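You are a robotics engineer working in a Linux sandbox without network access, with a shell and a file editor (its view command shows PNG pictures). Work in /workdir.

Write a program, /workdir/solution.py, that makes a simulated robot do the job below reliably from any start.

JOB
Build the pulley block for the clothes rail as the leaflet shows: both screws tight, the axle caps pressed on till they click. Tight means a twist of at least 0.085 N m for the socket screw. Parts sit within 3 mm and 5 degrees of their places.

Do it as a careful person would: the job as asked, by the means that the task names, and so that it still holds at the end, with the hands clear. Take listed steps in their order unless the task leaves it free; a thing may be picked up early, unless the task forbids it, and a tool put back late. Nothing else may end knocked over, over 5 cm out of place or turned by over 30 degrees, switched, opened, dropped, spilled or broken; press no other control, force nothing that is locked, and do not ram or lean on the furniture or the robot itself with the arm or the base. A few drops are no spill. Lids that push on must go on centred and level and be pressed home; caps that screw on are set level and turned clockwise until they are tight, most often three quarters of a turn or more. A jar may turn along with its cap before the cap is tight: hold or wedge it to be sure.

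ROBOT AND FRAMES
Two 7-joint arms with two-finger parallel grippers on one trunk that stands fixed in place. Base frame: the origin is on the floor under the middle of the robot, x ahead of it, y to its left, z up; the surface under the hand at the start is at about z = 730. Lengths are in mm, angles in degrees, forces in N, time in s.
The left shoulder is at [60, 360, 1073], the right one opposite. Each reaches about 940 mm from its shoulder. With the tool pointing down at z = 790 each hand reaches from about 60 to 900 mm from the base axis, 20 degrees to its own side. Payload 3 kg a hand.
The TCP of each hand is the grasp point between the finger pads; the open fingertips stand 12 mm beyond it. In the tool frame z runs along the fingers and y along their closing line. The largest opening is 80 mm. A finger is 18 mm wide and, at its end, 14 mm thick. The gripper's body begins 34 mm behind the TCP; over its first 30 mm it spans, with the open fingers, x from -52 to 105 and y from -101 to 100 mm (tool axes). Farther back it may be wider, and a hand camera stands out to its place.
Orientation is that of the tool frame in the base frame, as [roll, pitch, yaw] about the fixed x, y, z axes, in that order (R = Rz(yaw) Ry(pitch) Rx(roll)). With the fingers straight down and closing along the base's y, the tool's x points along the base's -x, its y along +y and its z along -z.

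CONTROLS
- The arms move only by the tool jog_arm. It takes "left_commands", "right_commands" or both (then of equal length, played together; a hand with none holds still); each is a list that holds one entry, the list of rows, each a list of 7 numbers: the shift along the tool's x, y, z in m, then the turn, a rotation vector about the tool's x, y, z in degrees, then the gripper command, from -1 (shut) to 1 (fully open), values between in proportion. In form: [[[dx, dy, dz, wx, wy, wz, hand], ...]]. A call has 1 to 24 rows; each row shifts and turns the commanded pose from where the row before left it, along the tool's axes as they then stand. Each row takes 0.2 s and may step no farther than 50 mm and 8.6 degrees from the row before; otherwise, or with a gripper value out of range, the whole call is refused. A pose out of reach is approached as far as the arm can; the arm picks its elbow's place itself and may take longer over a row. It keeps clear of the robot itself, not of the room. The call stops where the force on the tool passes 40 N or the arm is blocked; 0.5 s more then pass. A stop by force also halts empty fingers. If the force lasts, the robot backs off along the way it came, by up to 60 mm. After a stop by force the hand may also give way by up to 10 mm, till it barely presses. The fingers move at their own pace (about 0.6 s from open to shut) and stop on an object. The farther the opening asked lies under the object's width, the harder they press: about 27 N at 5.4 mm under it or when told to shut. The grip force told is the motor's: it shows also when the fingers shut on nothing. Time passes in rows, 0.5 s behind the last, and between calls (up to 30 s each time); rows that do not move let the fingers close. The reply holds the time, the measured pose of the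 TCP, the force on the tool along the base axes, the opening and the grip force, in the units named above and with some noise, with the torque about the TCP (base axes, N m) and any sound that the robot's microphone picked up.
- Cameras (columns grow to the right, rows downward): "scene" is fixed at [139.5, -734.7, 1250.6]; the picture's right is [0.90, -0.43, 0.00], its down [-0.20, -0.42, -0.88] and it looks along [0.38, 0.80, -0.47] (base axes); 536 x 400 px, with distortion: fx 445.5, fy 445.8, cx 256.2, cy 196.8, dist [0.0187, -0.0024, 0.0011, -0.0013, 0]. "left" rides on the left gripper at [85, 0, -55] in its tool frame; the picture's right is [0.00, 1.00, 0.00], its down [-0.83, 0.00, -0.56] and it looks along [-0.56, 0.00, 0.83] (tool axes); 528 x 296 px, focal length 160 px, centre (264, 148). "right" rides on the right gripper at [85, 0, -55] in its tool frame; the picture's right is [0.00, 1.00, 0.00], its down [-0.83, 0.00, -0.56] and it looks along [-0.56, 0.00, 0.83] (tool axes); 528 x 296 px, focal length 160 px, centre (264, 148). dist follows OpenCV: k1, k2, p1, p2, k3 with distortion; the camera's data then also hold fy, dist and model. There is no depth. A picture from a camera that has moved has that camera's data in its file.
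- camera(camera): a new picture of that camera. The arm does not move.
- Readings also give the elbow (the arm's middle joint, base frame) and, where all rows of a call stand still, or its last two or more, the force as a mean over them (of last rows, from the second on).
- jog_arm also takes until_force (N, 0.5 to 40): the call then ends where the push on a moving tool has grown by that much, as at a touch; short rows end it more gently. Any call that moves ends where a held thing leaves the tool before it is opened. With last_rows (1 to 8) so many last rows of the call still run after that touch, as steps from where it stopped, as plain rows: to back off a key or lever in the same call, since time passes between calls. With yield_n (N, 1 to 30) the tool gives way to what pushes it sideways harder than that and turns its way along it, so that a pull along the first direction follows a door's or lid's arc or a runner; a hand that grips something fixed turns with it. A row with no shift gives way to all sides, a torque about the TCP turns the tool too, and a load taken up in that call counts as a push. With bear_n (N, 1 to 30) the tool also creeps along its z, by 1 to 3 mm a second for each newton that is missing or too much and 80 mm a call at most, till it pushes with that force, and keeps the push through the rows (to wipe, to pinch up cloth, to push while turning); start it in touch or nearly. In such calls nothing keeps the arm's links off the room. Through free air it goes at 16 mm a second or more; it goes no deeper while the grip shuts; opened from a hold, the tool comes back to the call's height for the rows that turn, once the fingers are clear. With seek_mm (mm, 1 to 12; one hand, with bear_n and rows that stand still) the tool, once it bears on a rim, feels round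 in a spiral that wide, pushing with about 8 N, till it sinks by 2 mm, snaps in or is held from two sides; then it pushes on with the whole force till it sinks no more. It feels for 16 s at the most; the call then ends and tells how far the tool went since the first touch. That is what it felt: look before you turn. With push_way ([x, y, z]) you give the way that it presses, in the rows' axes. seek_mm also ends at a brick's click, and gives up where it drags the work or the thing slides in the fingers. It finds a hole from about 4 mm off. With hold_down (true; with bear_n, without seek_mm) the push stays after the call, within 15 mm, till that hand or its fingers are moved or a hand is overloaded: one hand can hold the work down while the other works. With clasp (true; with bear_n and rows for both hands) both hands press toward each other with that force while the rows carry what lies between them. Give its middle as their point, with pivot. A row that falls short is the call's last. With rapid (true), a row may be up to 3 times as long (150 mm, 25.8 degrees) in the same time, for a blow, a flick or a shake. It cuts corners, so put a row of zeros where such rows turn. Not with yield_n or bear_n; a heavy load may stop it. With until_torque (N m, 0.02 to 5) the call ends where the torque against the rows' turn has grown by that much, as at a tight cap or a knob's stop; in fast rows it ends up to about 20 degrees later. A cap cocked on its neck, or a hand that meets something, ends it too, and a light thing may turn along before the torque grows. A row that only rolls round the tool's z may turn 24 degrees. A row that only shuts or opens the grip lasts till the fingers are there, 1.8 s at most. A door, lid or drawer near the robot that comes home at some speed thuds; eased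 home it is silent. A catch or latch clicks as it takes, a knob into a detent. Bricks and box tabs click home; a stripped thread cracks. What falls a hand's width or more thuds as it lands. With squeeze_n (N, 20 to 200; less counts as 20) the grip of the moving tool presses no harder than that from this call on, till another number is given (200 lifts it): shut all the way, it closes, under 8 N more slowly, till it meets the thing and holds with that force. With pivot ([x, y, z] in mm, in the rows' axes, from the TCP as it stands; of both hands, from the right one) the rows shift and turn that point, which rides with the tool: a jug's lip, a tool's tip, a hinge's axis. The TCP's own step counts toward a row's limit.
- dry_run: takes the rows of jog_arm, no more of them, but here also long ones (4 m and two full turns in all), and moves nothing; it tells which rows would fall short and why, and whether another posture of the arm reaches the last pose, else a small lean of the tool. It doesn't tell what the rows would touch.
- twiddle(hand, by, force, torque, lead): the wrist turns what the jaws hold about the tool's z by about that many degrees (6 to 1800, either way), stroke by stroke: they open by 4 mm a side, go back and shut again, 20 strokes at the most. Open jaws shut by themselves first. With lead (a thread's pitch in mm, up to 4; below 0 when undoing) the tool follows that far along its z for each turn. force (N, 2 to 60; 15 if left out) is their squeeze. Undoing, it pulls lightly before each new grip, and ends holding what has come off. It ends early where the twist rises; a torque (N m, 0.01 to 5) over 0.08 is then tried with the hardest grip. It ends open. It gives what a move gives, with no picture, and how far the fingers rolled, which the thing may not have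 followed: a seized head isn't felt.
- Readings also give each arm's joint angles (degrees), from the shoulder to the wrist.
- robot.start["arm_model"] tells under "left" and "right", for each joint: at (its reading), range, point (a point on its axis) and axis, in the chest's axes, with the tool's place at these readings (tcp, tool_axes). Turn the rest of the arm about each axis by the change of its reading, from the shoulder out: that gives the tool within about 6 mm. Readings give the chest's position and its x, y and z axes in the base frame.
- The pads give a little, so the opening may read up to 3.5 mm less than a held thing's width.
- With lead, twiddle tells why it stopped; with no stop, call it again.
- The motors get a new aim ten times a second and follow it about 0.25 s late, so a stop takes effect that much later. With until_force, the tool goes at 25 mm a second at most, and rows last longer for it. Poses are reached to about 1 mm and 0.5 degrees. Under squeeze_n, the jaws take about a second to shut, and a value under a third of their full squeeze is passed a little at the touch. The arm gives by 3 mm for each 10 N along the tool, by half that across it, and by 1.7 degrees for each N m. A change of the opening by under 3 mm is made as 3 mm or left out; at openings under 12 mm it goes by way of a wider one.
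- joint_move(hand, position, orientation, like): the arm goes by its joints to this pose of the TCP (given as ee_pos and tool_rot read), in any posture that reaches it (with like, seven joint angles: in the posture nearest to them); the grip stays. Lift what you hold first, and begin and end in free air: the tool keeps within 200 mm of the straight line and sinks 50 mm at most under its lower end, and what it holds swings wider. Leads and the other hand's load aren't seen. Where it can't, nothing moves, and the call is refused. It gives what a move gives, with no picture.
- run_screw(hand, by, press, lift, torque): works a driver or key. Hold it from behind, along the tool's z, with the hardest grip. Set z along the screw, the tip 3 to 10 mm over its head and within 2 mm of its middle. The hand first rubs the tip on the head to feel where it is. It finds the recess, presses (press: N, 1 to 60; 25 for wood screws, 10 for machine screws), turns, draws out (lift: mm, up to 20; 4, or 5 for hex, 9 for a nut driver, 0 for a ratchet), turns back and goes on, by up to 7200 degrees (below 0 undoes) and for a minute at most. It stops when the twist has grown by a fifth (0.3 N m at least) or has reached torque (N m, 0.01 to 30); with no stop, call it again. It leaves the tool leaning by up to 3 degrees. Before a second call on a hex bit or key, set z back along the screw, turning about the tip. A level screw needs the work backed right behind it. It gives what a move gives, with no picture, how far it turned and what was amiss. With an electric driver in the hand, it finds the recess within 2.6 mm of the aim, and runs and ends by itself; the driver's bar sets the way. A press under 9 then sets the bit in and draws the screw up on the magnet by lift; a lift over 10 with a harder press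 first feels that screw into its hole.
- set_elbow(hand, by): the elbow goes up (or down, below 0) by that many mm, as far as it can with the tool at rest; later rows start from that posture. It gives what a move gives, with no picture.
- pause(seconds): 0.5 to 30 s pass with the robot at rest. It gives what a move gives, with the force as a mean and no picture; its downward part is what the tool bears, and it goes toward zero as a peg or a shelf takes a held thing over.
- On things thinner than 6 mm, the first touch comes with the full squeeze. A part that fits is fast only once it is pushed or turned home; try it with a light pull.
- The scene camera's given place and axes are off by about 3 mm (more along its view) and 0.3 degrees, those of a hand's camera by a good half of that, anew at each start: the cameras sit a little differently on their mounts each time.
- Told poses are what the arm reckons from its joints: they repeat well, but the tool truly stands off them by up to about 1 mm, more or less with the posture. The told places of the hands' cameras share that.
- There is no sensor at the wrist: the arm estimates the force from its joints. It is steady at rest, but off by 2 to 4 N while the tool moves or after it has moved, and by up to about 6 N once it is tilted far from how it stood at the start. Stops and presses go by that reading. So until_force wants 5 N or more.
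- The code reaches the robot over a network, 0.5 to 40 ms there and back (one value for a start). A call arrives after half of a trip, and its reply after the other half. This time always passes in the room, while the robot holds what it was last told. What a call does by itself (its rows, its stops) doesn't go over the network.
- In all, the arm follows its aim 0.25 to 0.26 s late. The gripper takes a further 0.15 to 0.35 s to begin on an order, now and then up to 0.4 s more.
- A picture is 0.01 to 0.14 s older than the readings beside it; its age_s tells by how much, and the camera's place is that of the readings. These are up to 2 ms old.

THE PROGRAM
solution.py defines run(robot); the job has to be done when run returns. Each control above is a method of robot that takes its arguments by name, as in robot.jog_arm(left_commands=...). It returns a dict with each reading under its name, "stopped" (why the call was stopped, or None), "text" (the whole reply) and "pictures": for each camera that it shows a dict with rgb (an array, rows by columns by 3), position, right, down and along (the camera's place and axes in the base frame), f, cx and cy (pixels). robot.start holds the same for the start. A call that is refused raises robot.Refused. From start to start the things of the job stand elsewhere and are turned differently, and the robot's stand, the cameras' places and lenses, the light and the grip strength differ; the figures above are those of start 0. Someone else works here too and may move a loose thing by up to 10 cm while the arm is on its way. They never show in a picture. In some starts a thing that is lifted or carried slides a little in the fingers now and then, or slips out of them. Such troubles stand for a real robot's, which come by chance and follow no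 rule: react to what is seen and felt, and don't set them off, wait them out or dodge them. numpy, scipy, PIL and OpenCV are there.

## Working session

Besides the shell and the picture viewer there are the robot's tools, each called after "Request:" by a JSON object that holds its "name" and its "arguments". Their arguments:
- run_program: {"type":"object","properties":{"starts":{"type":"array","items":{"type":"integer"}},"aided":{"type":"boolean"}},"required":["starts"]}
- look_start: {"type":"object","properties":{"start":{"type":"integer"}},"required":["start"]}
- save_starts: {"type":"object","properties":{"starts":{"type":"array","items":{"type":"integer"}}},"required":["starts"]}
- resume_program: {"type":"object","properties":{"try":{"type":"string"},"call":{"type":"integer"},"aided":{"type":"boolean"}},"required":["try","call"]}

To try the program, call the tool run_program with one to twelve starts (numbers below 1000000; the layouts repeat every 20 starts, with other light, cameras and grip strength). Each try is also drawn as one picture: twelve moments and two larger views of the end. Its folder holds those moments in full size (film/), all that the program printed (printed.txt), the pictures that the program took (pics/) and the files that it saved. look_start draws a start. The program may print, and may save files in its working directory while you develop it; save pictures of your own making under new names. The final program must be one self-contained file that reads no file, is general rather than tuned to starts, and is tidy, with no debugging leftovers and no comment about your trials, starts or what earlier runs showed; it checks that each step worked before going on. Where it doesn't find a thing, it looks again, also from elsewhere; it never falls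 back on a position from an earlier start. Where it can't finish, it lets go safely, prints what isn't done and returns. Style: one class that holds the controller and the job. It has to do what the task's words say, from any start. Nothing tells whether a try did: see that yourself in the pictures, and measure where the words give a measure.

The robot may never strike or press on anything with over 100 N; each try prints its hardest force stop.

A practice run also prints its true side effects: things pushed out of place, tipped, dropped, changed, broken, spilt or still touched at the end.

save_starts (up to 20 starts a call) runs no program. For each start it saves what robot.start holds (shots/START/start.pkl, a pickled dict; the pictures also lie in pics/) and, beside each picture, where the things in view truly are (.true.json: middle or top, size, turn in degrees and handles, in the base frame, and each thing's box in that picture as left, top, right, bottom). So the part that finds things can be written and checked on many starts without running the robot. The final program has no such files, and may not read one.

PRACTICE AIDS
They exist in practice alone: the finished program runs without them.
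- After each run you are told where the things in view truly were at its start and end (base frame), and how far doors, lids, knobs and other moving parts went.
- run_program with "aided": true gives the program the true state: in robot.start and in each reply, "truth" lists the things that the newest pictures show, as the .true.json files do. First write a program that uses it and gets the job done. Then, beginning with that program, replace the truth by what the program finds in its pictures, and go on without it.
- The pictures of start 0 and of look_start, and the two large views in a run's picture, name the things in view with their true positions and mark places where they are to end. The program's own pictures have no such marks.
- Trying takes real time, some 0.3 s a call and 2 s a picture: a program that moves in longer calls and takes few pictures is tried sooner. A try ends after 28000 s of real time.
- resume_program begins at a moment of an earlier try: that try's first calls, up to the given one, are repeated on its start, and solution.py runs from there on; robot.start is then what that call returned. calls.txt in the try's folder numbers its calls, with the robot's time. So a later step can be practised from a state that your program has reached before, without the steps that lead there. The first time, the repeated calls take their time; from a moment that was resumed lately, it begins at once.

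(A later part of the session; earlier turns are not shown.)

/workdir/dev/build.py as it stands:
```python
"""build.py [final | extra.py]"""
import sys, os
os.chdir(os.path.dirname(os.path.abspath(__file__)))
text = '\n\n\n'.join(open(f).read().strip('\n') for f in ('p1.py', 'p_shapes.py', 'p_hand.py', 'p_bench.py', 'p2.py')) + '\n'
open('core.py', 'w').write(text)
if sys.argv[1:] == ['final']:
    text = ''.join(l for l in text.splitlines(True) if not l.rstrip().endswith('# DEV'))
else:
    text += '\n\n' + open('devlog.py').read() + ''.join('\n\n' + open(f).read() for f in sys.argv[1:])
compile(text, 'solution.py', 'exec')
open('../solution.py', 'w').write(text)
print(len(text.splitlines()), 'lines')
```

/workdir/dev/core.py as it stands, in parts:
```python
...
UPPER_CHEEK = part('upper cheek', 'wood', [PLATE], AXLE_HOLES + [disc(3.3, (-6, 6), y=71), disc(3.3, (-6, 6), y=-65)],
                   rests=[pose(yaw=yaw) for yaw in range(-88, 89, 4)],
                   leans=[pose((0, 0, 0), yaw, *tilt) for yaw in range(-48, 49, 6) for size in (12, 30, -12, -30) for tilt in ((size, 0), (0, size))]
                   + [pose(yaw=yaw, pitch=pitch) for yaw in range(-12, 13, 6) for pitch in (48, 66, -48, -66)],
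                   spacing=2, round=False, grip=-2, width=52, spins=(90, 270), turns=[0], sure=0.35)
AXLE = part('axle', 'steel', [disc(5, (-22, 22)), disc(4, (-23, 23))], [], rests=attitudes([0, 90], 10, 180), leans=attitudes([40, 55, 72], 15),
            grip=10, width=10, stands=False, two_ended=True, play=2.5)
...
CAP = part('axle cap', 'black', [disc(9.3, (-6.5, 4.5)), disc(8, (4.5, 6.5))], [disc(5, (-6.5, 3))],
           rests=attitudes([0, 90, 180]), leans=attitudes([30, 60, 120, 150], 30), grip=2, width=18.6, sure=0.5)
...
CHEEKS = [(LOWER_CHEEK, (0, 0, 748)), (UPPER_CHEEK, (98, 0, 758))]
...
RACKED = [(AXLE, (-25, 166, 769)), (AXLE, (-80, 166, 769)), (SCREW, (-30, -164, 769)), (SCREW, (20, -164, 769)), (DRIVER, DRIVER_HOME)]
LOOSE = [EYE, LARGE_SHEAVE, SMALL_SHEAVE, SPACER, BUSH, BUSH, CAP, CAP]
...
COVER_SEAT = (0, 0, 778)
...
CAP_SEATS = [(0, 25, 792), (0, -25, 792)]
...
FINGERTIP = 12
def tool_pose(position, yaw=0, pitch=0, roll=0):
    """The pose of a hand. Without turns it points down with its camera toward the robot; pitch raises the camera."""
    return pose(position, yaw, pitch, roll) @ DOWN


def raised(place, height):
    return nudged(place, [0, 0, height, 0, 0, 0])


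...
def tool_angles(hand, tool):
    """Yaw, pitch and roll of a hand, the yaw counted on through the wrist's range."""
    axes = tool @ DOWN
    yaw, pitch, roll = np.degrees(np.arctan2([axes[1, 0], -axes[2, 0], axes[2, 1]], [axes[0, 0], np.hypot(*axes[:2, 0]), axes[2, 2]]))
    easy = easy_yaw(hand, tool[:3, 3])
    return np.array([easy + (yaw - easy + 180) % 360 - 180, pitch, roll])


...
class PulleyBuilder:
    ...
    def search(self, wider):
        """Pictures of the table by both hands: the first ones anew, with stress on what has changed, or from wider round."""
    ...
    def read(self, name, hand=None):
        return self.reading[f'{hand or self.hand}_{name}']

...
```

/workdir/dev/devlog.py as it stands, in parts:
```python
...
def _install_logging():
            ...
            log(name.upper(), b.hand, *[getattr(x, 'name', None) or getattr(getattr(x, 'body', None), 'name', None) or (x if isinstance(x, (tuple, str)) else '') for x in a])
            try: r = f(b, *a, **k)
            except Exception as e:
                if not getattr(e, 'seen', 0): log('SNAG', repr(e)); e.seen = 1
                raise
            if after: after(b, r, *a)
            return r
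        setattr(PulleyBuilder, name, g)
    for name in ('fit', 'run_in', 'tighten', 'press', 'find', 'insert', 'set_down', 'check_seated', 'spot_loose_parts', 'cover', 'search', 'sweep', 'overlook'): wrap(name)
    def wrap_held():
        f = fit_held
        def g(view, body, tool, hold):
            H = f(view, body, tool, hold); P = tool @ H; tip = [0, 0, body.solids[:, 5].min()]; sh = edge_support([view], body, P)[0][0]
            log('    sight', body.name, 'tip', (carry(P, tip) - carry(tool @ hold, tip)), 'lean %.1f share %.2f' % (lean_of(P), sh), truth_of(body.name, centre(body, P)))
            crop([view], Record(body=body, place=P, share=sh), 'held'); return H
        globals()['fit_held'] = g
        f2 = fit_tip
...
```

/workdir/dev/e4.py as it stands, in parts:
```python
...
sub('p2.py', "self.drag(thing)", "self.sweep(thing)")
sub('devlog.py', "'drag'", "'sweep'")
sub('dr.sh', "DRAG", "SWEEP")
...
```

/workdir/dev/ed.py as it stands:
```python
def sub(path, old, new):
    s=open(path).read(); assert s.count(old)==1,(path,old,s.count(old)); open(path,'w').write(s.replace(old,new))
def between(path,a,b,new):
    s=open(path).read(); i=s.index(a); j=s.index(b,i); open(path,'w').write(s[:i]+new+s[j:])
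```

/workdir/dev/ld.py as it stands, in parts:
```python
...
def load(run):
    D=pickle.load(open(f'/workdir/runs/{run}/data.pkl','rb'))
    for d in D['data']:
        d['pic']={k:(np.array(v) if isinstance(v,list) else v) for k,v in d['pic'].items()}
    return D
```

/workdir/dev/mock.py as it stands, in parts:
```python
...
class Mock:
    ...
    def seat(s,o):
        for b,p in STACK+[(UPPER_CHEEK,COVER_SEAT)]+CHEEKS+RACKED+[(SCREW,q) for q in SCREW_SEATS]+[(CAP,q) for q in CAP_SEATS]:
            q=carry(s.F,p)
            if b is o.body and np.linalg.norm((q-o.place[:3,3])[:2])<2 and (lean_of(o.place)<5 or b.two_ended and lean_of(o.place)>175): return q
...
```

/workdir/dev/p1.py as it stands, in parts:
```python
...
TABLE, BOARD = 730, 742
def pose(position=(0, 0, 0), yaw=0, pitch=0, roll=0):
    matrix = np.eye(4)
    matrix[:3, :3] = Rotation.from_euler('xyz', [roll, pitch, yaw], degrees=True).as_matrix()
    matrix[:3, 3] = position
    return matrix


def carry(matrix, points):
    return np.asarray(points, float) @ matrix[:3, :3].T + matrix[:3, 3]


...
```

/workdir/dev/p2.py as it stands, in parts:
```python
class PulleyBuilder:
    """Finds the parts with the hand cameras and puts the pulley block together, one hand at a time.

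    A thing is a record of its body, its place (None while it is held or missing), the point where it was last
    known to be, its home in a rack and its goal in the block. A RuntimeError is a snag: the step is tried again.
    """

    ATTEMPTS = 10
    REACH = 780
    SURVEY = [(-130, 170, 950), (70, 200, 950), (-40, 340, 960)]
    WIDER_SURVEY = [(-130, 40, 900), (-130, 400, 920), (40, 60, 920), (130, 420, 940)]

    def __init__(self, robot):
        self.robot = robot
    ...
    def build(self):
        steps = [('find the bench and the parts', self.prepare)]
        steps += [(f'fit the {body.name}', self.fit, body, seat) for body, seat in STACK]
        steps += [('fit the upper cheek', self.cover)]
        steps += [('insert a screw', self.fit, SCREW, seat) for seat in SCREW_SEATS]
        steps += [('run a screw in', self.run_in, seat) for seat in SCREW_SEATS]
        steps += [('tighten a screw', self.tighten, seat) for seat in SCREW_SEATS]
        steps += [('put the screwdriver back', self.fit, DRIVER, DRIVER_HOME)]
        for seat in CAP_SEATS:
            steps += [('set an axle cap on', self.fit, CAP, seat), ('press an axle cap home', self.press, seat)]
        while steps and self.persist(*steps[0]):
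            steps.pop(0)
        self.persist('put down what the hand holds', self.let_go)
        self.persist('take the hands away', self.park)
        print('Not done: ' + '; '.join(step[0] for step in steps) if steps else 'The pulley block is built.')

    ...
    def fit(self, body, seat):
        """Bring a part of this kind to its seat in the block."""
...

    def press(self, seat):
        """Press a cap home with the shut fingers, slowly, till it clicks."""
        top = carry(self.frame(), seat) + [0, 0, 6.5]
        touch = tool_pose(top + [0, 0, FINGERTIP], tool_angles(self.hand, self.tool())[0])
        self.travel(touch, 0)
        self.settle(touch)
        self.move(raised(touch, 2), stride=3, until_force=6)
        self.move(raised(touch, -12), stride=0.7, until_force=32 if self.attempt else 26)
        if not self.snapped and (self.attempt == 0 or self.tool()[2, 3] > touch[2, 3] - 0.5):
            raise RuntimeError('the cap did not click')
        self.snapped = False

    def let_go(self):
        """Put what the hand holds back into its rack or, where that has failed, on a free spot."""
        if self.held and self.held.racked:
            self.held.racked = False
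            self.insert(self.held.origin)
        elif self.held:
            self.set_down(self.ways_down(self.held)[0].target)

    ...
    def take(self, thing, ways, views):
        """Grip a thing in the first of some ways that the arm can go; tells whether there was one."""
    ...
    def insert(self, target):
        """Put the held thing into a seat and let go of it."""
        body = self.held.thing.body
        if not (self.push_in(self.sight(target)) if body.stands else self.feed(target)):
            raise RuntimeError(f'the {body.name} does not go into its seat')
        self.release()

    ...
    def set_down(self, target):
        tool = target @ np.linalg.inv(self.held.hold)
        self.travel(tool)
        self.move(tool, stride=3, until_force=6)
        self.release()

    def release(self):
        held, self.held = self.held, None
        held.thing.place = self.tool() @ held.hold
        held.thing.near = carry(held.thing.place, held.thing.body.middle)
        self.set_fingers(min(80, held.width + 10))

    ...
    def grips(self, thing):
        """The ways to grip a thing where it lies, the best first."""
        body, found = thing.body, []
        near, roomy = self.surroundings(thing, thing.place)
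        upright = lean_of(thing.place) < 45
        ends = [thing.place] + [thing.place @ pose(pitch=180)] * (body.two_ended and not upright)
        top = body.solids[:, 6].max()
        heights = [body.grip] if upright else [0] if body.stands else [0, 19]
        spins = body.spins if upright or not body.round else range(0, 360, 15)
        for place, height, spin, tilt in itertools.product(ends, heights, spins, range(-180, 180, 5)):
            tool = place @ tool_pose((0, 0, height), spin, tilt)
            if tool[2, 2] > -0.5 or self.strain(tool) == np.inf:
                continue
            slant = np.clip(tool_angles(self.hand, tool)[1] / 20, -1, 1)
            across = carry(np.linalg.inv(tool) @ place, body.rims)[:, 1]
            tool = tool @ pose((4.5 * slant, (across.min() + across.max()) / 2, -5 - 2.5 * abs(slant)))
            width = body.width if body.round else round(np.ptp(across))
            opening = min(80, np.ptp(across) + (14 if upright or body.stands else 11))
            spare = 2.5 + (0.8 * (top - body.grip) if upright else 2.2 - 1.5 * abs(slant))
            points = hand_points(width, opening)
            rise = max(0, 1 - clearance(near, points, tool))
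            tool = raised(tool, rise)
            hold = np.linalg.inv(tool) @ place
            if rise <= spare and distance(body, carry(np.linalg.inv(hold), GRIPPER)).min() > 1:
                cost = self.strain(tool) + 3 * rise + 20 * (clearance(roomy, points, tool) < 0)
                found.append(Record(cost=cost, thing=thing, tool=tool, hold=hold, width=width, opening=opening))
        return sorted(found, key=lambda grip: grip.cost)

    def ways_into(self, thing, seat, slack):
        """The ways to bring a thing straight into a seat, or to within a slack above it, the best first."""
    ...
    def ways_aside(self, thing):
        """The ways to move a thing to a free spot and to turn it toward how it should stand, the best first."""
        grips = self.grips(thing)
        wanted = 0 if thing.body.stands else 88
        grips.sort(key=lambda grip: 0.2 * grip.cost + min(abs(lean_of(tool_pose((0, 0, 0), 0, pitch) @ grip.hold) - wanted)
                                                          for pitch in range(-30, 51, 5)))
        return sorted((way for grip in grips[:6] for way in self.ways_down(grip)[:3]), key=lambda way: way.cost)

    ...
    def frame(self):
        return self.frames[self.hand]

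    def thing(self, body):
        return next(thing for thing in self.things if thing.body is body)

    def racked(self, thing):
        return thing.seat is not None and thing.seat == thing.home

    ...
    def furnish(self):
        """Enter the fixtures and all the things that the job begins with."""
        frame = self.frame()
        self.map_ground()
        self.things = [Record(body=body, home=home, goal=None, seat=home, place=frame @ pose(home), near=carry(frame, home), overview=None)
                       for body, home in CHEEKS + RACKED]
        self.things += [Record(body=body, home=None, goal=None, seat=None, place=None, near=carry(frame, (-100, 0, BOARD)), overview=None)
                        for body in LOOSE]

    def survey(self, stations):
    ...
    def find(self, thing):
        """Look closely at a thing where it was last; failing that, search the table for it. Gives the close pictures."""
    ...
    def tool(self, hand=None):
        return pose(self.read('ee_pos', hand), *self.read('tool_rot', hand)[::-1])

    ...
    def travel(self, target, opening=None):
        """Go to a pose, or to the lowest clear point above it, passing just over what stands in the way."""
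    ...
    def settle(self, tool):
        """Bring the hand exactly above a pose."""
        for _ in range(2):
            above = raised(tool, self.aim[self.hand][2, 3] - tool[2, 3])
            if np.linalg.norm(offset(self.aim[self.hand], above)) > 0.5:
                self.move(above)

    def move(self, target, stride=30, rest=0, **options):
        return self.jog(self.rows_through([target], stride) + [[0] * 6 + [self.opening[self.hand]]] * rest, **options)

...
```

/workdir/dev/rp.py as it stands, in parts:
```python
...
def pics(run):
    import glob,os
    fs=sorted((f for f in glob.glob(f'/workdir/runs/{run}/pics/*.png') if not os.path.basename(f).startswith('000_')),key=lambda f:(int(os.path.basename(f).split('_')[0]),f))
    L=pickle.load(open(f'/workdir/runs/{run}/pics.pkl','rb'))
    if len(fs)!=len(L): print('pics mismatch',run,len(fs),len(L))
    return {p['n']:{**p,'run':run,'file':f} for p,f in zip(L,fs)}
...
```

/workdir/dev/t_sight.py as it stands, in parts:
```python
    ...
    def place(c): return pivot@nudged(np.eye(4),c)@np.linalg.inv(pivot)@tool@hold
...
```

```bash
cd /workdir; cat > /tmp/ax.py <<'E'
import pickle,sys,glob,numpy as np,re,os
np.set_printoptions(suppress=True,precision=1,linewidth=200)
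rows=[]
for d in sorted(glob.glob('/workdir/runs/0[12345]*')):
    if not os.path.exists(d+'/log.txt') or not os.path.exists(d+'/pics.pkl'): continue
    log=open(d+'/log.txt').read().split('\n')
    slips=[]; pos=[]
    for l in log:
        m=re.match(r'\s*(\d+)\s+[\d.]+\s+jog . (\d+) .*?\[\s*([-\d.]+)\s+([-\d.]+)\s+([-\d.]+)\s*\]',l)
        if m: pos.append(np.array([float(x) for x in m.groups()[2:]]))
        if 'axle slipped' in l and 'SNAG' in l:
            drill='DRILL' in l
            slips.append((int(l.split()[0]),drill,pos[-1],pos[-3 if drill else -2]))
    if not slips: continue
    P=pickle.load(open(d+'/pics.pkl','rb'))
    for i,(n,drill,stop,before) in enumerate(slips):
        end=slips[i+1][0] if i+1<len(slips) else 1e9
        Q=[p for p in P if n<p['n']<end]
        fr=P[-1]['frame']; inv=np.linalg.inv(fr); T=lambda p:(inv@np.r_[p,1])[:3]
        tag=d[-12:]+(' drill' if drill else ' NAT  ')
        k=next((k for k in range(len(Q)-1) if Q[k+1]['held'] and Q[k+1]['held'][0]=='axle' and not Q[k]['held']),None)
        if k is None: print(tag,'never taken'); continue
        a,b=Q[k],Q[k+1]
        ch=(a['tool']@b['held'][1])[:3,2]
        if abs(ch[2])>0.9: print(tag,'upright',T(stop).round()); continue
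        mid=min((pl[:3,3] for nm,pl in a['things'] if nm=='axle' and pl is not None), key=lambda p:np.linalg.norm(p[:2]-a['tool'][:2,3]))
        first=next((np.array(t['centre']) for p in Q[:k+1] for t in p['truth'] if t['name']=='axle' and 30<t['tilt']<150),None)
        lab=None
        for p in Q[k+1:k+9]:
            c=[t for t in p['truth'] if t['name']=='axle' and (t['centre'][2]>785 or t['tilt']>150)]
            if c: lab=c[0]['tilt']<90; break
        if lab is None: print(tag,'no label', T(mid).round()); continue
        top=inv[:3,:3]@ch*(1 if lab else -1)
        moved=first is not None and np.linalg.norm(first-mid)>20
        rows.append((drill,T(stop),T(before),T(mid),top,moved))
        print(tag,'from',T(before).round()[:2],'stop',T(stop).round()[:2],'lying',T(mid).round(),'top',top,'MOVED'*int(moved), 'along carry %.1f'%(top[:2]@(T(stop)-T(before))[:2]/(np.linalg.norm((stop-before)[:2])+1e-3)))
pickle.dump(rows,open('/tmp/axrows.pkl','wb'))
E
python3 /tmp/ax.py | cut -c1-200
```

```text
/014_start77 NAT   never taken
019_start128 drill never taken
019_start129 drill never taken
019_start130 drill from [-81. 164.] stop [ -1. -26.] lying [ 15. -38. 759.] top [ 0.7 -0.7  0. ]  along carry 0.9
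019_start131 drill upright [  1.  25. 812.]
021_start132 drill upright [-10.  77. 813.]
021_start133 drill from [-23. 165.] stop [-1. 35.] lying [-119.   16.  747.] top [-1.  -0.1 -0. ] MOVED along carry -0.1
021_start134 drill upright [-36.  61. 814.]
021_start135 drill upright [-10.  81. 812.]
021_start136 NAT   never taken
021_start136 drill from [-82. 164.] stop [ -2. -27.] lying [ 12. -42. 759.] top [ 0.7 -0.7 -0. ]  along carry 0.9
021_start137 drill upright [ -1.  27. 812.]
021_start138 drill never taken
021_start139 drill upright [-37.  57. 814.]
021_start140 drill from [-26. 165.] stop [-15. 100.] lying [-102.   80.  747.] top [-0.9 -0.4 -0. ] MOVED along carry 0.2
021_start141 drill upright [ -1.  25. 811.]
021_start142 drill from [-80. 165.] stop [-44.  80.] lying [-99.  80. 747.] top [1. 0. 0.]  along carry 0.4
021_start143 drill upright [ -1.  23. 812.]
024_start146 NAT   from [-79. 164.] stop [-42.  77.] lying [ 82. 178. 747.] top [ 0.9  0.4 -0. ] MOVED along carry -0.1
024_start148 NAT   upright [-27. 166. 812.]
026_start178 NAT   from [-78. 166.] stop [-37.  68.] lying [-52. 129. 747.] top [0.1 1.  0. ]  along carry -0.9
028_start193 drill from [-78. 165.] stop [-43.  79.] lying [-135.   37.  747.] top [ 1.  0. -0.]  along carry 0.4
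028_start198 NAT   upright [-25. 166. 813.]
028_start202 drill upright [ -2.  25. 812.]
029_start209 NAT   upright [-80. 163. 811.]
030_start219 drill never taken
030_start220 drill upright [ -8.  78. 811.]
030_start221 drill never taken
030_start221 drill from [-16. 104.] stop [-5. 43.] lying [ 76. 180. 747.] top [-0.9 -0.4  0. ] MOVED along carry 0.2
030_start223 drill upright [-24. 159. 813.]
030_start224 drill upright [-42.  82. 812.]
030_start225 drill upright [-12.  81. 811.]
030_start226 drill upright [-12. 101. 812.]
030_start227 drill from [-23. 168.] stop [ 2. 27.] lying [-68.  23. 747.] top [0.5 0.8 0. ]  along carry -0.7
031_start228 drill from [-25. 165.] stop [-2. 35.] lying [-30. 116. 747.] top [ 0.  1. -0.]  along carry -1.0
031_start229 drill from [-26. 164.] stop [-2. 33.] lying [-119.   17.  748.] top [ 1.  -0.1  0. ]  along carry 0.2
031_start230 drill from [-27. 165.] stop [-2. 24.] lying [-120.   84.  747.] top [ 1.  -0.1  0. ] MOVED along carry 0.3
031_start231 drill from [-82. 165.] stop [ -3. -27.] lying [  7. -10. 759.] top [ 0.5  0.9 -0. ]  along carry -0.6
031_start233 drill upright [-26.  41. 841.]
031_start234 drill upright [-10.  78. 814.]
031_start235 drill never taken
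031_start236 drill upright [ -9.  80. 812.]
031_start237 drill from [-26. 168.] stop [-1. 26.] lying [ -6.  79. 759.] top [-0.1  1.  -0. ]  along carry -1.0
031_start238 drill upright [-13. 100. 812.]
031_start239 drill never taken
033_start252 drill upright [ -7.  77. 812.]
033_start253 drill from [-25. 164.] stop [-1. 33.] lying [ -8.  59. 759.] top [-0.1 -1.  -0. ]  along carry 1.0
033_start254 drill from [-79. 166.] stop [-52. 102.] lying [-122. -125.  747.] top [-1.  -0.3 -0. ]  along carry -0.1
033_start255 drill upright [  2.  25. 812.]
033_start256 drill from [-26. 167.] stop [-15. 102.] lying [-124.   63.  747.] top [-0.9 -0.5 -0. ] MOVED along carry 0.3
033_start256 NAT   upright [-27. 166. 812.]
033_start257 drill never taken
033_start257 NAT   from [-12. 121.] stop [ 81. 181.] lying [ 71. 172. 747.] top [-0.6 -0.8  0. ]  along carry -0.9
033_start258 drill never taken
033_start259 drill upright [-10.  79. 812.]
033_start260 drill upright [  1.  22. 811.]
033_start261 drill upright [  1.  27. 812.]
033_start262 drill upright [-11.  -6. 840.]
033_start263 drill upright [ -2.  26. 812.]
```

```bash
cd /workdir; cat > /tmp/cp.py <<'E'
import glob,re,os,numpy as np
out=[]
for d in sorted(glob.glob('/workdir/runs/0[23]*')):
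    if not os.path.exists(d+'/log.txt') or d.split('/')[-1][:3]<'026': continue
    L=open(d+'/log.txt').read().split('\n')
    cur=None
    for l in L:
        if 'INSERT' in l: cur=[]
        if ' FIT ' in l: name='cap' if 'axle cap' in l else None
        if cur is not None and 'jog' in l and 'until_force' in l and name and 'HELD' in l:
            m=re.search(r'\} \[\s*([-\d.]+)\s+([-\d.]+)\s+([-\d.]+)\s*\].*F \[([^\]]*)\]',l)
            cur.append((float(m.group(3)), float(m.group(4).split(',')[2]), 'snap' in l))
        if cur is not None and 'jog' in l and 'bear_n' in l and name: cur.append(('seek','snap' in l))
        if 'PRESS' in l and cur: out.append([d[-12:],cur,None]); cur=None
        if out and cur is None and 'snap' in l and out[-1][0]==d[-12:] and 'HELD' not in l: out[-1][2]='click'
for o in out:
    if o[2] is None or len(o[1])>1 or o[1][0][2]: print(o)
z=np.array([o[1][-1][:2] for o in out if o[2] and len(o[1])==1]); print(len(z), np.percentile(z[:,0],[0,5,25,50,75,95,100]), np.percentile(z[:,1],[0,5,50,95,100]))
E
python3 /tmp/cp.py | cut -c1-200
```

```text
['026_start169', [(798.4, 1.5, False)], None]
['026_start170', [(803.9, 2.4, False), (799.3, 2.5, False)], 'click']
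['026_start172', [(802.9, -0.1, False), (799.2, 5.2, False)], 'click']
['026_start176', [(803.7, -1.2, False), (799.1, 3.4, False)], 'click']
['026_start177', [(803.8, 1.0, False), (799.7, 5.8, False)], 'click']
['026_start178', [(803.1, 0.4, False), (798.7, 4.6, False)], 'click']
['028_start195', [(803.3, -0.7, False), (798.9, 3.6, False)], None]
['028_start196', [(803.8, 1.3, False), (799.4, 6.5, False)], 'click']
['028_start200', [(804.8, 0.6, False), (799.8, 3.9, False)], 'click']
['028_start202', [(804.4, 2.5, False), (799.9, 3.1, False)], 'click']
['028_start202', [(803.5, 1.8, False), (802.7, 1.5, False), ('seek', False), (798.6, 6.2, False)], 'click']
['028_start203', [(803.7, 2.3, False), (798.8, 4.8, False)], 'click']
['029_start204', [(801.8, 0.3, False), (797.8, 4.2, False)], None]
['029_start208', [(802.7, -0.3, False), (798.6, 2.8, False)], 'click']
['029_start210', [(801.9, -0.8, False), (798.1, 3.8, False)], None]
['029_start211', [(803.3, 0.6, False), (798.4, 2.7, False)], 'click']
['029_start212', [(803.5, 0.4, False), (799.0, 6.1, False)], 'click']
['030_start217', [(799.1, 2.3, False)], None]
['030_start220', [(801.2, 2.7, False)], None]
['030_start220', [(803.9, 2.3, False), (798.7, 7.8, False)], 'click']
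['030_start223', [(800.4, 4.2, False)], None]
['030_start225', [(803.5, 1.1, False), (798.7, 2.9, False)], 'click']
['031_start230', [(798.4, 2.4, False)], None]
['031_start232', [(803.2, -0.4, False), (799.3, 2.0, False)], 'click']
['031_start233', [(803.2, -0.9, False), (799.3, 3.8, False)], 'click']
['031_start236', [(802.9, 0.1, False), (798.7, 2.3, False)], 'click']
['031_start237', [(797.0, 2.7, False)], None]
['033_start253', [(803.6, 2.6, False), (798.1, 1.4, False)], None]
['033_start256', [(798.2, 2.0, False)], None]
['033_start256', [(802.3, 2.6, False), (802.5, -0.1, True), ('seek', False), (796.6, 8.3, False)], None]
['033_start261', [(798.3, 3.3, False)], None]
78 [797.8   798.085 798.6   799.1   799.8   809.515 812.8  ] [-0.8    0.     2.15   5.715  6.4  ]
```

```bash
cd /workdir; for r in 026_start169 028_start195 029_start204 029_start210 030_start217 030_start220 030_start223 031_start230 031_start237; do echo == $r; grep -n -E "PRESS|snap|heard|SNAG.*click" runs/$r/log.txt | tail -8 | sed -E 's/\[[^]]*\] \[[^]]*\] F/F/' | cut -c1-150; cat runs/$r/printed.txt | tail -3; done 2>&1 | cut -c1-170 | head -90
```

```text
== 026_start169
709: 449  789.7   jog r 2  F [0.4, -0.5, -0.9] Mz 0.12 w 28.1  heard: snap
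715: 452  791.6 PRESS right (0, 25, 792)
751: 474  821.4 PRESS right (0, -25, 792)
754: 477  828.7   jog r 21 {'until_force': 26} F [-0.8, -0.3, 0.9] Mz 0.0 w 0.0  heard: snap | stopped in row 21 (right hand): the force on the tool c
Trying to fit the hanging eye: the hanging eye slipped from the fingers
The pulley block is built.
== 028_start195
724: 465  798.7   jog r 2  F [-1.4, -3.1, 0.7] Mz 0.28 w 27.9  heard: snap | stops so far: 1, the hardest at 40 N
730: 468  800.5 PRESS right (0, 25, 792)
766: 490  830.5 PRESS right (0, -25, 792)
769: 493  837.6   jog r 20 {'until_force': 26} F [0.1, 2.2, 2.4] Mz 0.24 w 0.0  heard: snap | stops so far: 1, the hardest at 40 N | stopped in row 20
Trying to fit the hanging eye: the hanging eye does not go into its seat
Trying to fit the upper cheek: DRILL the upper cheek slipped
The pulley block is built.
== 029_start204
709: 448  791.3 PRESS right (0, 25, 792)
712: 451  798.4   jog r 20 {'until_force': 26} F [-1.3, 0.6, 2.4] Mz 0.02 w 0.0  heard: snap | stopped in row 20 (right hand): the force on the tool c
740: 468  820.7   jog r 2  F [-1.6, -1.4, 0.5] Mz -0.14 w 27.8  heard: snap
746: 471  822.6 PRESS right (0, -25, 792)
Trying to fit the large sheave: the fingers closed to 0 mm on the large sheave
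Trying to fit the hanging eye: the hanging eye slipped from the fingers
The pulley block is built.
== 029_start210
628: 396  688.1   jog r 2  F [1.9, 2.9, -2.2] Mz 0.24 w 28.1  heard: snap
634: 399  689.9 PRESS right (0, 25, 792)
671: 422  720.1 PRESS right (0, -25, 792)
674: 425  727.2   jog r 21 {'until_force': 26} F [0.8, 2.3, 0.6] Mz 0.07 w 0.0  heard: snap | stopped in row 21 (right hand): the force on the tool ch
The pulley block is built.
== 030_start217
1263: 851 1381.0   jog r 2  F [-0.1, -1.8, 1.4] Mz -0.15 w 27.8  heard: snap
1269: 854 1382.9 PRESS right (0, 25, 792)
1305: 876 1412.1 PRESS right (0, -25, 792)
1308: 879 1419.2   jog r 20 {'until_force': 26} F [0.0, -1.5, 3.8] Mz -0.07 w 0.0  heard: snap | stopped in row 20 (right hand): the force on the tool
Trying to tighten a screw: the driver missed the socket
Trying to tighten a screw: the driver missed the socket
The pulley block is built.
== 030_start220
704: 429  743.9   jog r 2  F [0.3, -0.8, 0.6] Mz -0.17 w 28.2  heard: snap
710: 432  745.8 PRESS right (0, 25, 792)
747: 455  777.7 PRESS right (0, -25, 792)
750: 458  784.8   jog r 21 {'until_force': 26} F [-1.9, -4.5, 26.1] Mz -0.03 w 0.0  heard: snap
Trying to fit the spacer: DRILL the spacer slipped
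Trying to insert a screw: DRILL the socket screw slipped
The pulley block is built.
== 030_start223
1412: 926 1615.4   jog r 2  F [0.5, 1.4, 1.2] Mz 0.06 w 27.8  heard: snap | stops so far: 2, the hardest at 40 N
1418: 929 1617.3 PRESS right (0, 25, 792)
1454: 951 1648.5 PRESS right (0, -25, 792)
1457: 954 1655.5   jog r 21 {'until_force': 26} F [-0.5, 1.4, 3.0] Mz -0.06 w 0.0  heard: snap | stops so far: 2, the hardest at 40 N | stopped in row
Trying to insert a screw: the left hand did not get through
Trying to insert a screw: the socket screw slipped from the fingers
The pulley block is built.
== 031_start230
895: 584  983.3 PRESS right (0, 25, 792)
899: 587  990.2 SNAG RuntimeError('the cap did not click')
900: 587  990.2 PRESS right (0, 25, 792)
939: 612 1027.5 PRESS right (0, -25, 792)
942: 615 1034.6   jog r 21 {'until_force': 26} F [-4.3, -4.1, 24.6] Mz 0.26 w 0.0  heard: snap
Trying to tighten a screw: DRILL the hex screwdriver slipped
Trying to press an axle cap home: the cap did not click
The pulley block is built.
== 031_start237
733: 461  759.5   jog r 10  F [-0.8, -2.5, 1.1] Mz 0.09 w 41.4  heard: thud
932: 602  978.8 PRESS right (0, 25, 792)
936: 605  985.6 SNAG RuntimeError('the cap did not click')
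937: 605  985.6 PRESS right (0, 25, 792)
976: 630 1016.4 PRESS right (0, -25, 792)
979: 633 1022.9   jog r 21 {'until_force': 26} F [-2.4, -1.9, 3.2] Mz 0.12 w 0.0  heard: snap | stops so far: 1, the hardest at 40 N | stopped in row 
Trying to tighten a screw: DRILL the hex screwdriver slipped
Trying to press an axle cap home: the cap did not click
The pulley block is built.
```

```bash
cd /workdir; grep -l "did not click" runs/*/printed.txt | tr '\n' ' '; cat > /tmp/ud.py <<'E'
import pickle,glob,os
for f in sorted(glob.glob('/workdir/runs/0[123]*/printed.txt')):
    d=os.path.dirname(f); t=open(f).read()
    if not os.path.exists(d+'/pics.pkl'): 
        if 'did not click' in t: print(d[-12:],'noclick, no pics')
        continue
    P=pickle.load(open(d+'/pics.pkl','rb'))
    ud=set()
    for p in P[-25:]:
        for x in p['truth']:
            if x['name']=='axle' and x['tilt']>170: ud.add(round(x['centre'][1],-1))
    if ud or 'did not click' in t: print(d[-12:], 'noclick',t.count('did not click'),'upside',ud, t.strip().split('\n')[-1][:60])
E
python3 /tmp/ud.py
```

```text
runs/031_start230/printed.txt runs/031_start237/printed.txt runs/033_start253/printed.txt runs/033_start256/printed.txt 024_start146 noclick 0 upside {-20.0} Not done: tighten a screw; tighten a screw; put the screwdri
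028_start193 noclick 0 upside {20.0} TimeoutError: dev limit
031_start230 noclick 1 upside {-80.0} The pulley block is built.
031_start231 noclick 0 upside {-30.0} Not done: insert a screw; insert a screw; run a screw in; ru
031_start237 noclick 1 upside {-30.0} The pulley block is built.
033_start253 noclick 1 upside {80.0, 70.0} The pulley block is built.
033_start254 noclick 0 upside {-30.0} Not done: insert a screw; insert a screw; run a screw in; ru
033_start256 noclick 1 upside {-30.0} The pulley block is built.
033_start257 noclick 0 upside {-20.0} Not done: insert a screw; insert a screw; run a screw in; ru
```

```bash
cd /workdir; cat > /tmp/st.py <<'E'
import glob,os,re,collections
C=collections.defaultdict(list); n=0; other=collections.Counter()
for f in sorted(glob.glob('/workdir/runs/0[123]*/printed.txt')):
    b=f.split('/')[-2]
    if b[:3] not in ('014','017','018','024','025','026','027','028','029','030','031','032','033','019'): continue
    t=open(f).read(); n+=1
    ok='is built' in t
    for p in set(re.findall(r': the ([a-z ]+) slipped from',t)): C[p].append(b[:3]+'_'+b[9:]+('' if ok else 'X'))
    if b[:3] in ('026','027','029','032'):
        for l in t.split('\n'):
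            if l.startswith('Trying') and 'slipped' not in l: other[re.sub(r'\d+','N',l)[10:]]+=1
print(n)
for p,v in C.items(): print(p,len(v),' '.join(v))
for k,v in other.most_common(): print(v,k)
E
python3 /tmp/st.py
```

```text
146
hex screwdriver 9 014_69 025_166 030_216X 030_222 030_227 031_234 031_236 032_245 033_263
hanging eye 10 014_72X 024_146X 024_148 024_152 025_158 026_169 026_171 029_204 029_214 033_260X
axle 8 014_77 024_146X 024_148 026_178 028_198X 029_209 033_256 033_257X
flanged bush 9 019_121X 019_123 024_152 025_159X 025_161 027_187 028_193X 028_203 029_213
small sheave 3 019_123 024_152 025_160X
spacer 3 024_146X 024_154 032_245
upper cheek 4 025_157 027_186X 029_207 031_229X
axle cap 1 025_159X
large sheave 4 026_179 029_209 030_224 032_243
socket screw 1 030_223
3 fit the axle: the hand finds no room at the axle
3 tighten a screw: the driver missed the socket
2 fit the upper cheek: the upper cheek does not go into its seat
2 fit the large sheave: the fingers closed to N mm on the large sheave
1 fit the axle: the fingers closed to N mm on the axle
1 set an axle cap on: the axle cap is not in its seat
1 fit the hanging eye: the hanging eye is no longer where it was
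1 fit the hanging eye: the hand met something on its way down
1 set an axle cap on: the axle cap is no longer where it was
```

```bash
cd /workdir/dev; cp p2.py p2_v10.py; cp p1.py p1_v10.py; cat > /tmp/e.py <<'E'
from ed import *
sub('p2.py', """        for seat in CAP_SEATS:
            steps += [('set an axle cap on', self.fit, CAP, seat), ('press an axle cap home', self.press, seat)]
""", """        steps += [('cap an axle', self.cap_axle, seat) for seat in CAP_SEATS]
""")
between('p2.py', "    def press(self, seat):", "    def let_go(self):", '''    def cap_axle(self, seat):
        """Set a cap on and press it home. It clicks on only one of the axle's two like ends; on the other, the axle is turned over."""
        axle = next(thing for thing in self.things if thing.body is AXLE and thing.goal[:2] == seat[:2])
        if axle.seat != axle.goal:
            self.fit(AXLE, axle.goal)
        self.fit(CAP, seat)
        if not (self.press(seat, 26) or self.press(seat, 32)):
            self.put_aside(next(thing for thing in self.things if thing.goal == seat))
            self.put_aside(axle)
            axle.top, axle.overview = -axle.top, None
            raise RuntimeError('the cap does not click on this end of the axle')
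        self.snapped = False

    def press(self, seat, force):
        """Press slowly on a cap with the shut fingers; tells whether it has clicked."""
        top = carry(self.frame(), seat) + [0, 0, 6.5]
        touch = tool_pose(top + [0, 0, FINGERTIP], tool_angles(self.hand, self.tool())[0])
        self.travel(touch, 0)
        self.settle(touch)
        self.move(raised(touch, 2), stride=3, until_force=6)
        self.move(raised(touch, -12), stride=0.7, until_force=force)
        self.move(raised(touch, 10))
        return self.snapped

    def put_aside(self, thing):
        views = self.find(thing)
        if not self.take(thing, self.ways_aside(thing), views):
            raise RuntimeError(f'the hand finds no room at the {thing.body.name}')
        self.set_down(self.held.target)

''')
sub('p2.py', """        held.thing.near = carry(held.thing.place, held.thing.body.middle)
        self.set_fingers""", """        held.thing.near, held.thing.top = carry(held.thing.place, held.thing.body.middle), held.thing.place[:3, 2]
        self.set_fingers""")
sub('p2.py', """        top = body.solids[:, 6].max()
        heights = [body.grip] if upright""", """        ends = [end for end in ends if not body.two_ended or end[:3, 2] @ thing.top > -0.5]
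        top, covered = body.solids[:, 6].max(), body is AXLE and self.thing(UPPER_CHEEK).seat == COVER_SEAT
        heights = [top - 1 if covered else body.grip] if upright""")
sub('p2.py', """        self.things = [Record(body=body, home=home, goal=None, seat=home, place=frame @ pose(home), near=carry(frame, home), overview=None)
                       for body, home in CHEEKS + RACKED]
        self.things += [Record(body=body, home=None, goal=None, seat=None, place=None, near=carry(frame, (-100, 0, BOARD)), overview=None)
                        for body in LOOSE]
""", """        common = dict(goal=None, overview=None, top=frame[:3, 2])
        self.things = [Record(body=body, home=home, seat=home, place=frame @ pose(home), near=carry(frame, home), **common)
                       for body, home in CHEEKS + RACKED]
        self.things += [Record(body=body, home=None, seat=None, place=None, near=carry(frame, (-100, 0, BOARD)), **common) for body in LOOSE]
""")
sub('p2.py', """    known to be, its home in a rack and its goal in the block. A RuntimeError is a snag: the step is tried again.
""", """    known to be, the way its top last pointed, its home in a rack and its goal in the block.
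    A RuntimeError is a snag: the step is tried again.
""")
sub('devlog.py', "'press', 'find',", "'press', 'put_aside', 'find',")
E
PYTHONPATH=. python3 /tmp/e.py; cat ed.py; cat > x_flip.py <<'E'
LIMIT = 2000
PulleyBuilder.ATTEMPTS = 7
def MAIN(b):
    prepare = b.prepare
    def flip():
        prepare()
        for axle in [t for t in b.things if t.body is AXLE]:
            b.put_aside(axle); axle.top = -axle.top
            for _ in range(3):
                try:
                    views = b.find(axle)
                    if b.racked(axle): break
                    if b.take(axle, b.ways_into(axle, axle.home, 8), views): b.insert(b.held.target); axle.seat = axle.home; break
                    b.put_aside(axle)
                except RuntimeError as e: print('drill', e); b.let_go()
    b.prepare = flip
    b.tighten = lambda seat: None
    b.build()
E
cat smoke.py; sed -n 1,200p mock.py | head -120
```

```text
def sub(path, old, new):
    s=open(path).read(); assert s.count(old)==1,(path,old,s.count(old)); open(path,'w').write(s.replace(old,new))
def between(path,a,b,new):
    s=open(path).read(); i=s.index(a); j=s.index(b,i); open(path,'w').write(s[:i]+new+s[j:])
"""smoke.py: runs ../solution.py's MAIN (dev build) on the mock, with the logging, in /tmp/smoke"""
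import os,sys,runpy,importlib.util
import mock
from mock import *
Ls=layouts(); spec=importlib.util.spec_from_file_location('sol','../solution.py'); sol=importlib.util.module_from_spec(spec)
src=open('../solution.py').read(); head,tail=src.split('import pickle as _pickle',1)
m=Mock(Ls[int(sys.argv[1])],0,1); b=attach(m); os.makedirs('/tmp/smoke',exist_ok=True); os.chdir('/tmp/smoke')
rd=m.read
def read(*a):
    r=rd(*a); r.update({h+'_contact_force':[0,0,0] for h in SIDES}); return r
m.read=read; m.start=read(None); m.start['pictures']={'scene':{'rgb':np.full(3,int(sys.argv[1]))}}
core.PulleyBuilder=type(b); core.match_bench.score=0
tail=tail.replace("def crop(views, fit, title):","def crop(views, fit, title):\n        return").replace("    wrap_held()\n","").replace("    wrap_trace()\n","")
exec('import pickle as _pickle'+tail,vars(core)); core.run(m)
print(os.popen("grep -E 'DROP|SNAG|Error|TIMEOUT|END' log.txt | cut -c1-120 | head -20").read())
"""Crude kinematic stand-in to exercise the job logic."""
import core,sys
from t_plan import *
class Mock:
    Refused=ValueError
    def __init__(s,L,slip=0,seed=0):
        w=world(L); s.F=w.frame(); s.ground=w.ground; s.obj=[Record(body=t.body,place=t.place.copy()) for t in w.things]
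        s.T={h:tool_pose((480,250*SIDES[h],1000)) for h in SIDES}; s.w={h:80 for h in SIDES}; s.held=s.drag=None; s.t=0; s.tw=0; s.rng=np.random.default_rng(seed); s.slip=slip; s.pics=0
        s.start=s.read(None)
    def read(s,stop,text=''):
        r=dict(stopped=stop,text=text,clock=s.t)
        for h in SIDES: r.update({h+'_ee_pos':s.T[h][:3,3],h+'_tool_rot':Rotation.from_matrix(s.T[h][:3,:3]).as_euler('xyz',degrees=True),h+'_width':s.w[h],h+'_moment':[0,0,s.tw]})
        return r
    def dry_run(s,**k): return dict(text='every row is in reach')
    def ter(s,o):
        t=s.ground.copy()
        for p in s.obj:
            if p is not o: stamp(t,p.body,p.place)
        return t
    def seat(s,o):
        for b,p in STACK+[(UPPER_CHEEK,COVER_SEAT)]+CHEEKS+RACKED+[(SCREW,q) for q in SCREW_SEATS]+[(CAP,q) for q in CAP_SEATS]:
            q=carry(s.F,p)
            if b is o.body and np.linalg.norm((q-o.place[:3,3])[:2])<2 and (lean_of(o.place)<5 or b.two_ended and lean_of(o.place)>175): return q
    def rest(s,o,rand=False):
        q=None if rand else s.seat(o)
        if q is not None: o.place=pose(q,np.degrees(np.arctan2(o.place[1,0],o.place[0,0]))); return
        if rand: a=o.body.rests[s.rng.integers(len(o.body.rests))]; o.place=nudged(a,[*(o.place[:3,3]+s.rng.normal(0,12,3)),0,0,0])
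        else:
            z=o.place[:3,2]; l=min({round(lean_of(a)) for a in o.body.rests},key=lambda l:abs(l-lean_of(o.place)))
            o.place=pose(o.place[:3,3],np.degrees(np.arctan2(z[1],z[0]) if l%180 else np.arctan2(-o.place[0,1],o.place[1,1])),l)
        o.place=raised(o.place,-clearance(s.ter(o),o.body.rims,o.place))
    def jog_arm(s,until_force=None,bear_n=None,seek_mm=None,push_way=None,**k):
        (key,(rows,)),=k.items(); h=key.split('_')[0]; assert 1<=len(rows)<=24; s.t+=.5; text=''
        for r in rows:
            r=np.array(r); s.t+=.2; pure=not r[3:5].any()
            assert np.linalg.norm(r[:3])<=.05 and np.linalg.norm(r[3:6])<=(24.001 if pure else 8.6) and -1<=r[6]<=1,r
            s.T[h]=s.T[h]@nudged(np.eye(4),[*r[:3]*1000,*r[3:6]]); op=(r[6]+1)*40; T=s.T[h]
            if s.held:
                o=s.held; o.place=T@o.hold; q=s.seat(o)
                if op>s.w[h]: s.held=None; s.w[h]=op; s.rest(o)
                elif until_force and q is not None and o.place[2,3]<q[2]: s.T[h]=raised(T,q[2]-o.place[2,3]); return s.read('force')
                elif not until_force and not bear_n and np.linalg.norm(r[:2])>.005 and s.rng.random()<s.slip:
                    s.held=None; s.w[h]=0; s.rest(o,True); print('   DROP',o.body.name,o.place[:3,3],round(lean_of(o.place))); return s.read('left')
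                s.tw=s.tw+.02 if bear_n else 0
            else:
                ys=np.arange(-s.w[h]/2,s.w[h]/2,.25); P=np.array([[x,y,z] for x in (-4,0,4) for z in range(-4,12) for y in ys]); new=op
                if op<s.w[h]:
                  for o in s.obj:
                    ins=distance(o.body,carry(np.linalg.inv(o.place)@T,P))<0
                    if ins.any():
                        new=np.ptp(P[ins,1]); 
                        if not (o.body is SCREW and T[2,3]<798.6 and s.seat(o) is not None and s.seat(o)[2]>770): s.held=o; o.hold=np.linalg.inv(T)@o.place
                if new==0 and until_force==10:
                  for o in s.obj:
                    if s.seat(o) is None and distance(o.body,carry(np.linalg.inv(o.place)@T,hand_points(0,0)[len(GRIPPER):])).min()<2:
                      o.place=nudged(o.place,[*(T[:3,:3]@r[:3]*1000)[:2],0,0,0,0]); o.place=raised(o.place,-clearance(s.ter(o),o.body.rims,o.place))
                s.w[h]=new
                if until_force and new==0 and 797<T[2,3]<802 and s.seat(Record(body=SCREW,place=pose(T[:3,3]))) is not None: return s.read('force')
                if until_force==6 and new==20 and T[2,3]<796: return s.read('force')
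                if until_force and until_force>15: return s.read('force','heard: snap')
        return s.read(None)
def attach(m):
    def near(body,p,span):
        c=[o for o in m.obj if o.body is body and np.linalg.norm((carry(o.place,body.middle)-p)[:2])<span]
        return c[0] if c else None
    def F(body,place,ok): return Record(body=body,place=place.copy(),middle=carry(place,body.middle),share=.7*ok,merit=6*ok,seat=None,level=True)
    def confirm(views,body,place,terrain,span=3):
        o=near(body,carry(place,body.middle),4); ok=o is not None and abs(lean_of(o.place)-lean_of(place))<6 and abs(o.place[2,3]-place[2,3])<7
        return F(body,nudged(place,[*(o.place-place)[:3,3],0,0,0]) if ok else place,ok)
    def recognise(views,body,p,terrain,span,axis=None):
        o=near(body,p,span*1.3); return F(body,o.place if o else pose(p),o is not None)
    core.newness=lambda *a:(lambda p:np.full(p.shape[:-1],2.))
    def trace(v,p,*a):
        p=p.mean((0,1))
        o=min((o for o in m.obj if o.body.colour=='steel' and m.seat(o) is None),key=lambda o:np.linalg.norm(o.place[:3,3]-p),default=m.obj[0]); return Record(middle=o.place[:3,3],axis=o.place[:3,2],votes=3)
    core.trace_rod=trace
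    core.confirm,core.recognise=confirm,recognise; core.fit_held=core.fit_tip=lambda v,b,t,h,*a:h; core.hide_body=lambda *a:0; core.favour_news=lambda *a:0; core.settle_on_edges=lambda v,b,p,*a:F(b,p,1)
    class B(PulleyBuilder):
        def picture(s): m.pics+=1; return Record(clear=0,tool=s.tool())
        def find_bench(s): s.frames={h:m.F for h in SIDES}; s.furnish()
        def calibrate(s): s.first_views[s.hand]=s.survey(s.SURVEY)
        def candidates(s,views,thing,count,least):
            body=thing.body
            return [F(body,o.place,1) for o in m.obj if o.body is body and all(t.place is None or np.linalg.norm(t.place[:3,3]-o.place[:3,3])>12 for t in s.things if t.body is body and t is not thing)]
    return B(m)
if __name__=='__main__':
    Ls=layouts(); slip=float(sys.argv[1])
    for k in map(int,sys.argv[2:]):
        m=Mock(Ls[k%20],slip,k); t=time.time(); print('==',k); attach(m).build(); print('   robot %.0fs pics %d cpu %.0f'%(m.t,m.pics,time.time()-t),flush=True)
```

```bash
cd /workdir/dev; cat > /tmp/e.py <<'E'
from ed import *
sub('p2.py', "if not body.two_ended or end[:3, 2] @ thing.top > -0.5]", "if body is not AXLE or end[:3, 2] @ thing.top > -0.5]")
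sub('mock.py', "if until_force and until_force>15: return s.read('force','heard: snap')", "if until_force and until_force>15:\n                    s.np=getattr(s,'np',0)+1\n                    return s.read('force','heard: snap' if s.np%3==0 or not __import__('os').environ.get('NOCLICK') else '')")
E
PYTHONPATH=. python3 /tmp/e.py; python3 build.py x_flip.py; NOCLICK=1 timeout 560 python3 smoke.py 3; grep -E "PUT_ASIDE|ways|PRESS| FIT " /tmp/smoke/log.txt | cut -c1-150 | tail -42
```

```text
1592 lines
Trying to cap an axle: the cap does not click on this end of the axle
Trying to cap an axle: the cap does not click on this end of the axle
The pulley block is built.
 486  953.1 END cpu 30

 154  294.7   ways 13 ('cost 1', array([103.,  -0.,   0.]), array([90., -0.,  0.]), 'lean 0')
 160  304.1 FIT right spacer (0, -65, 761)
 167  315.5   ways 204 ('cost 0', array([90., -0.,  0.]), array([90., -0.,  0.]), 'lean 0')
 173  324.3 FIT right upper cheek (0, 0, 778)
 181  340.4   ways 11 ('cost 21', array([-90.,  -0.,   0.]), array([-90.,  -0.,   0.]), 'lean 0')
 187  349.0 FIT left socket screw (0, 71, 772.5)
 199  376.3   ways 760 ('cost 1', array([75., -0.,  0.]), array([75., -0.,  0.]), 'lean 0')
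 208  394.0 FIT right socket screw (0, -65, 772.5)
 218  416.3   ways 800 ('cost 0', array([75., -0.,  0.]), array([75., -0.,  0.]), 'lean 0')
 262  550.9 FIT right hex screwdriver (65, -254, 844)
 265  557.2 FIT right axle cap (0, 25, 792)
 272  568.4   ways 425 ('cost 11', array([93., 10.,  0.]), array([90., 10.,  0.]), 'lean 0')
 278  576.8 PRESS right (0, 25, 792) 
 282  580.6 PRESS right (0, 25, 792) 
 286  584.2 PUT_ASIDE right axle cap
 294  600.1   ways 18 ('cost 1', array([-75.,  -0.,   0.]), array([-169.6,   -0. ,    0. ]), 'lean 0')
 298  608.7 PUT_ASIDE left axle
 305  618.9   ways 18 ('cost 18', array([-120.,  -35.,    0.]), array([-151.5,   45. ,   -0. ]), 'lean 80')
 309  627.3 FIT left axle (0, 25, 769)
 317  649.5   ways 0 []
 321  655.0   ways 18 ('cost 9', array([-151.5,   -0. ,    0. ]), array([22., -0.,  0.]), 'lean 90')
 334  684.4   ways 9 ('cost 67', array([ 22., -20.,   0.]), array([75., 70., -0.]), 'lean 0')
 350  715.5   ways 760 ('cost 3', array([-75.,  -0.,   0.]), array([-90.,  -0.,   0.]), 'lean 0')
 359  733.4 FIT left axle cap (0, 25, 792)
 365  744.5   ways 760 ('cost 2', array([-64.6,  -0. ,   0. ]), array([-75.,  -0.,   0.]), 'lean 0')
 371  751.9 PRESS left (0, 25, 792) 
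 375  755.5 FIT left axle cap (0, -25, 792)
 383  770.4   ways 760 ('cost 8', array([61.,  5.,  0.]), array([75.,  5.,  0.]), 'lean 0')
 389  779.6 PRESS right (0, -25, 792) 
 393  783.2 PRESS right (0, -25, 792) 
 397  786.8 PUT_ASIDE right axle cap
 404  796.8   ways 18 ('cost 1', array([90., -0.,  0.]), array([-0.5, -0. ,  0. ]), 'lean 0')
 408  805.2 PUT_ASIDE right axle
 415  815.4   ways 18 ('cost 18', array([120., -35.,   0.]), array([159.2,  45. ,  -0. ]), 'lean 80')
 419  824.0 FIT right axle (0, -25, 769)
 427  848.4   ways 0 []
 431  853.5   ways 18 ('cost 9', array([-20.8,   0. ,  -0. ]), array([-149.6,   -0. ,   -0. ]), 'lean 90')
 443  875.8   ways 16 ('cost 67', array([ 30.4, -20. ,   0. ]), array([60., 70.,  0.]), 'lean 0')
 457  900.5   ways 800 ('cost 2', array([-75.,  -0.,   0.]), array([-75.,  -0.,   0.]), 'lean 0')
 466  918.6 FIT left axle cap (0, -25, 792)
 474  937.1   ways 760 ('cost 4', array([44.5, -0. ,  0. ]), array([45., -0.,  0.]), 'lean 0')
 480  944.5 PRESS right (0, -25, 792) 
```

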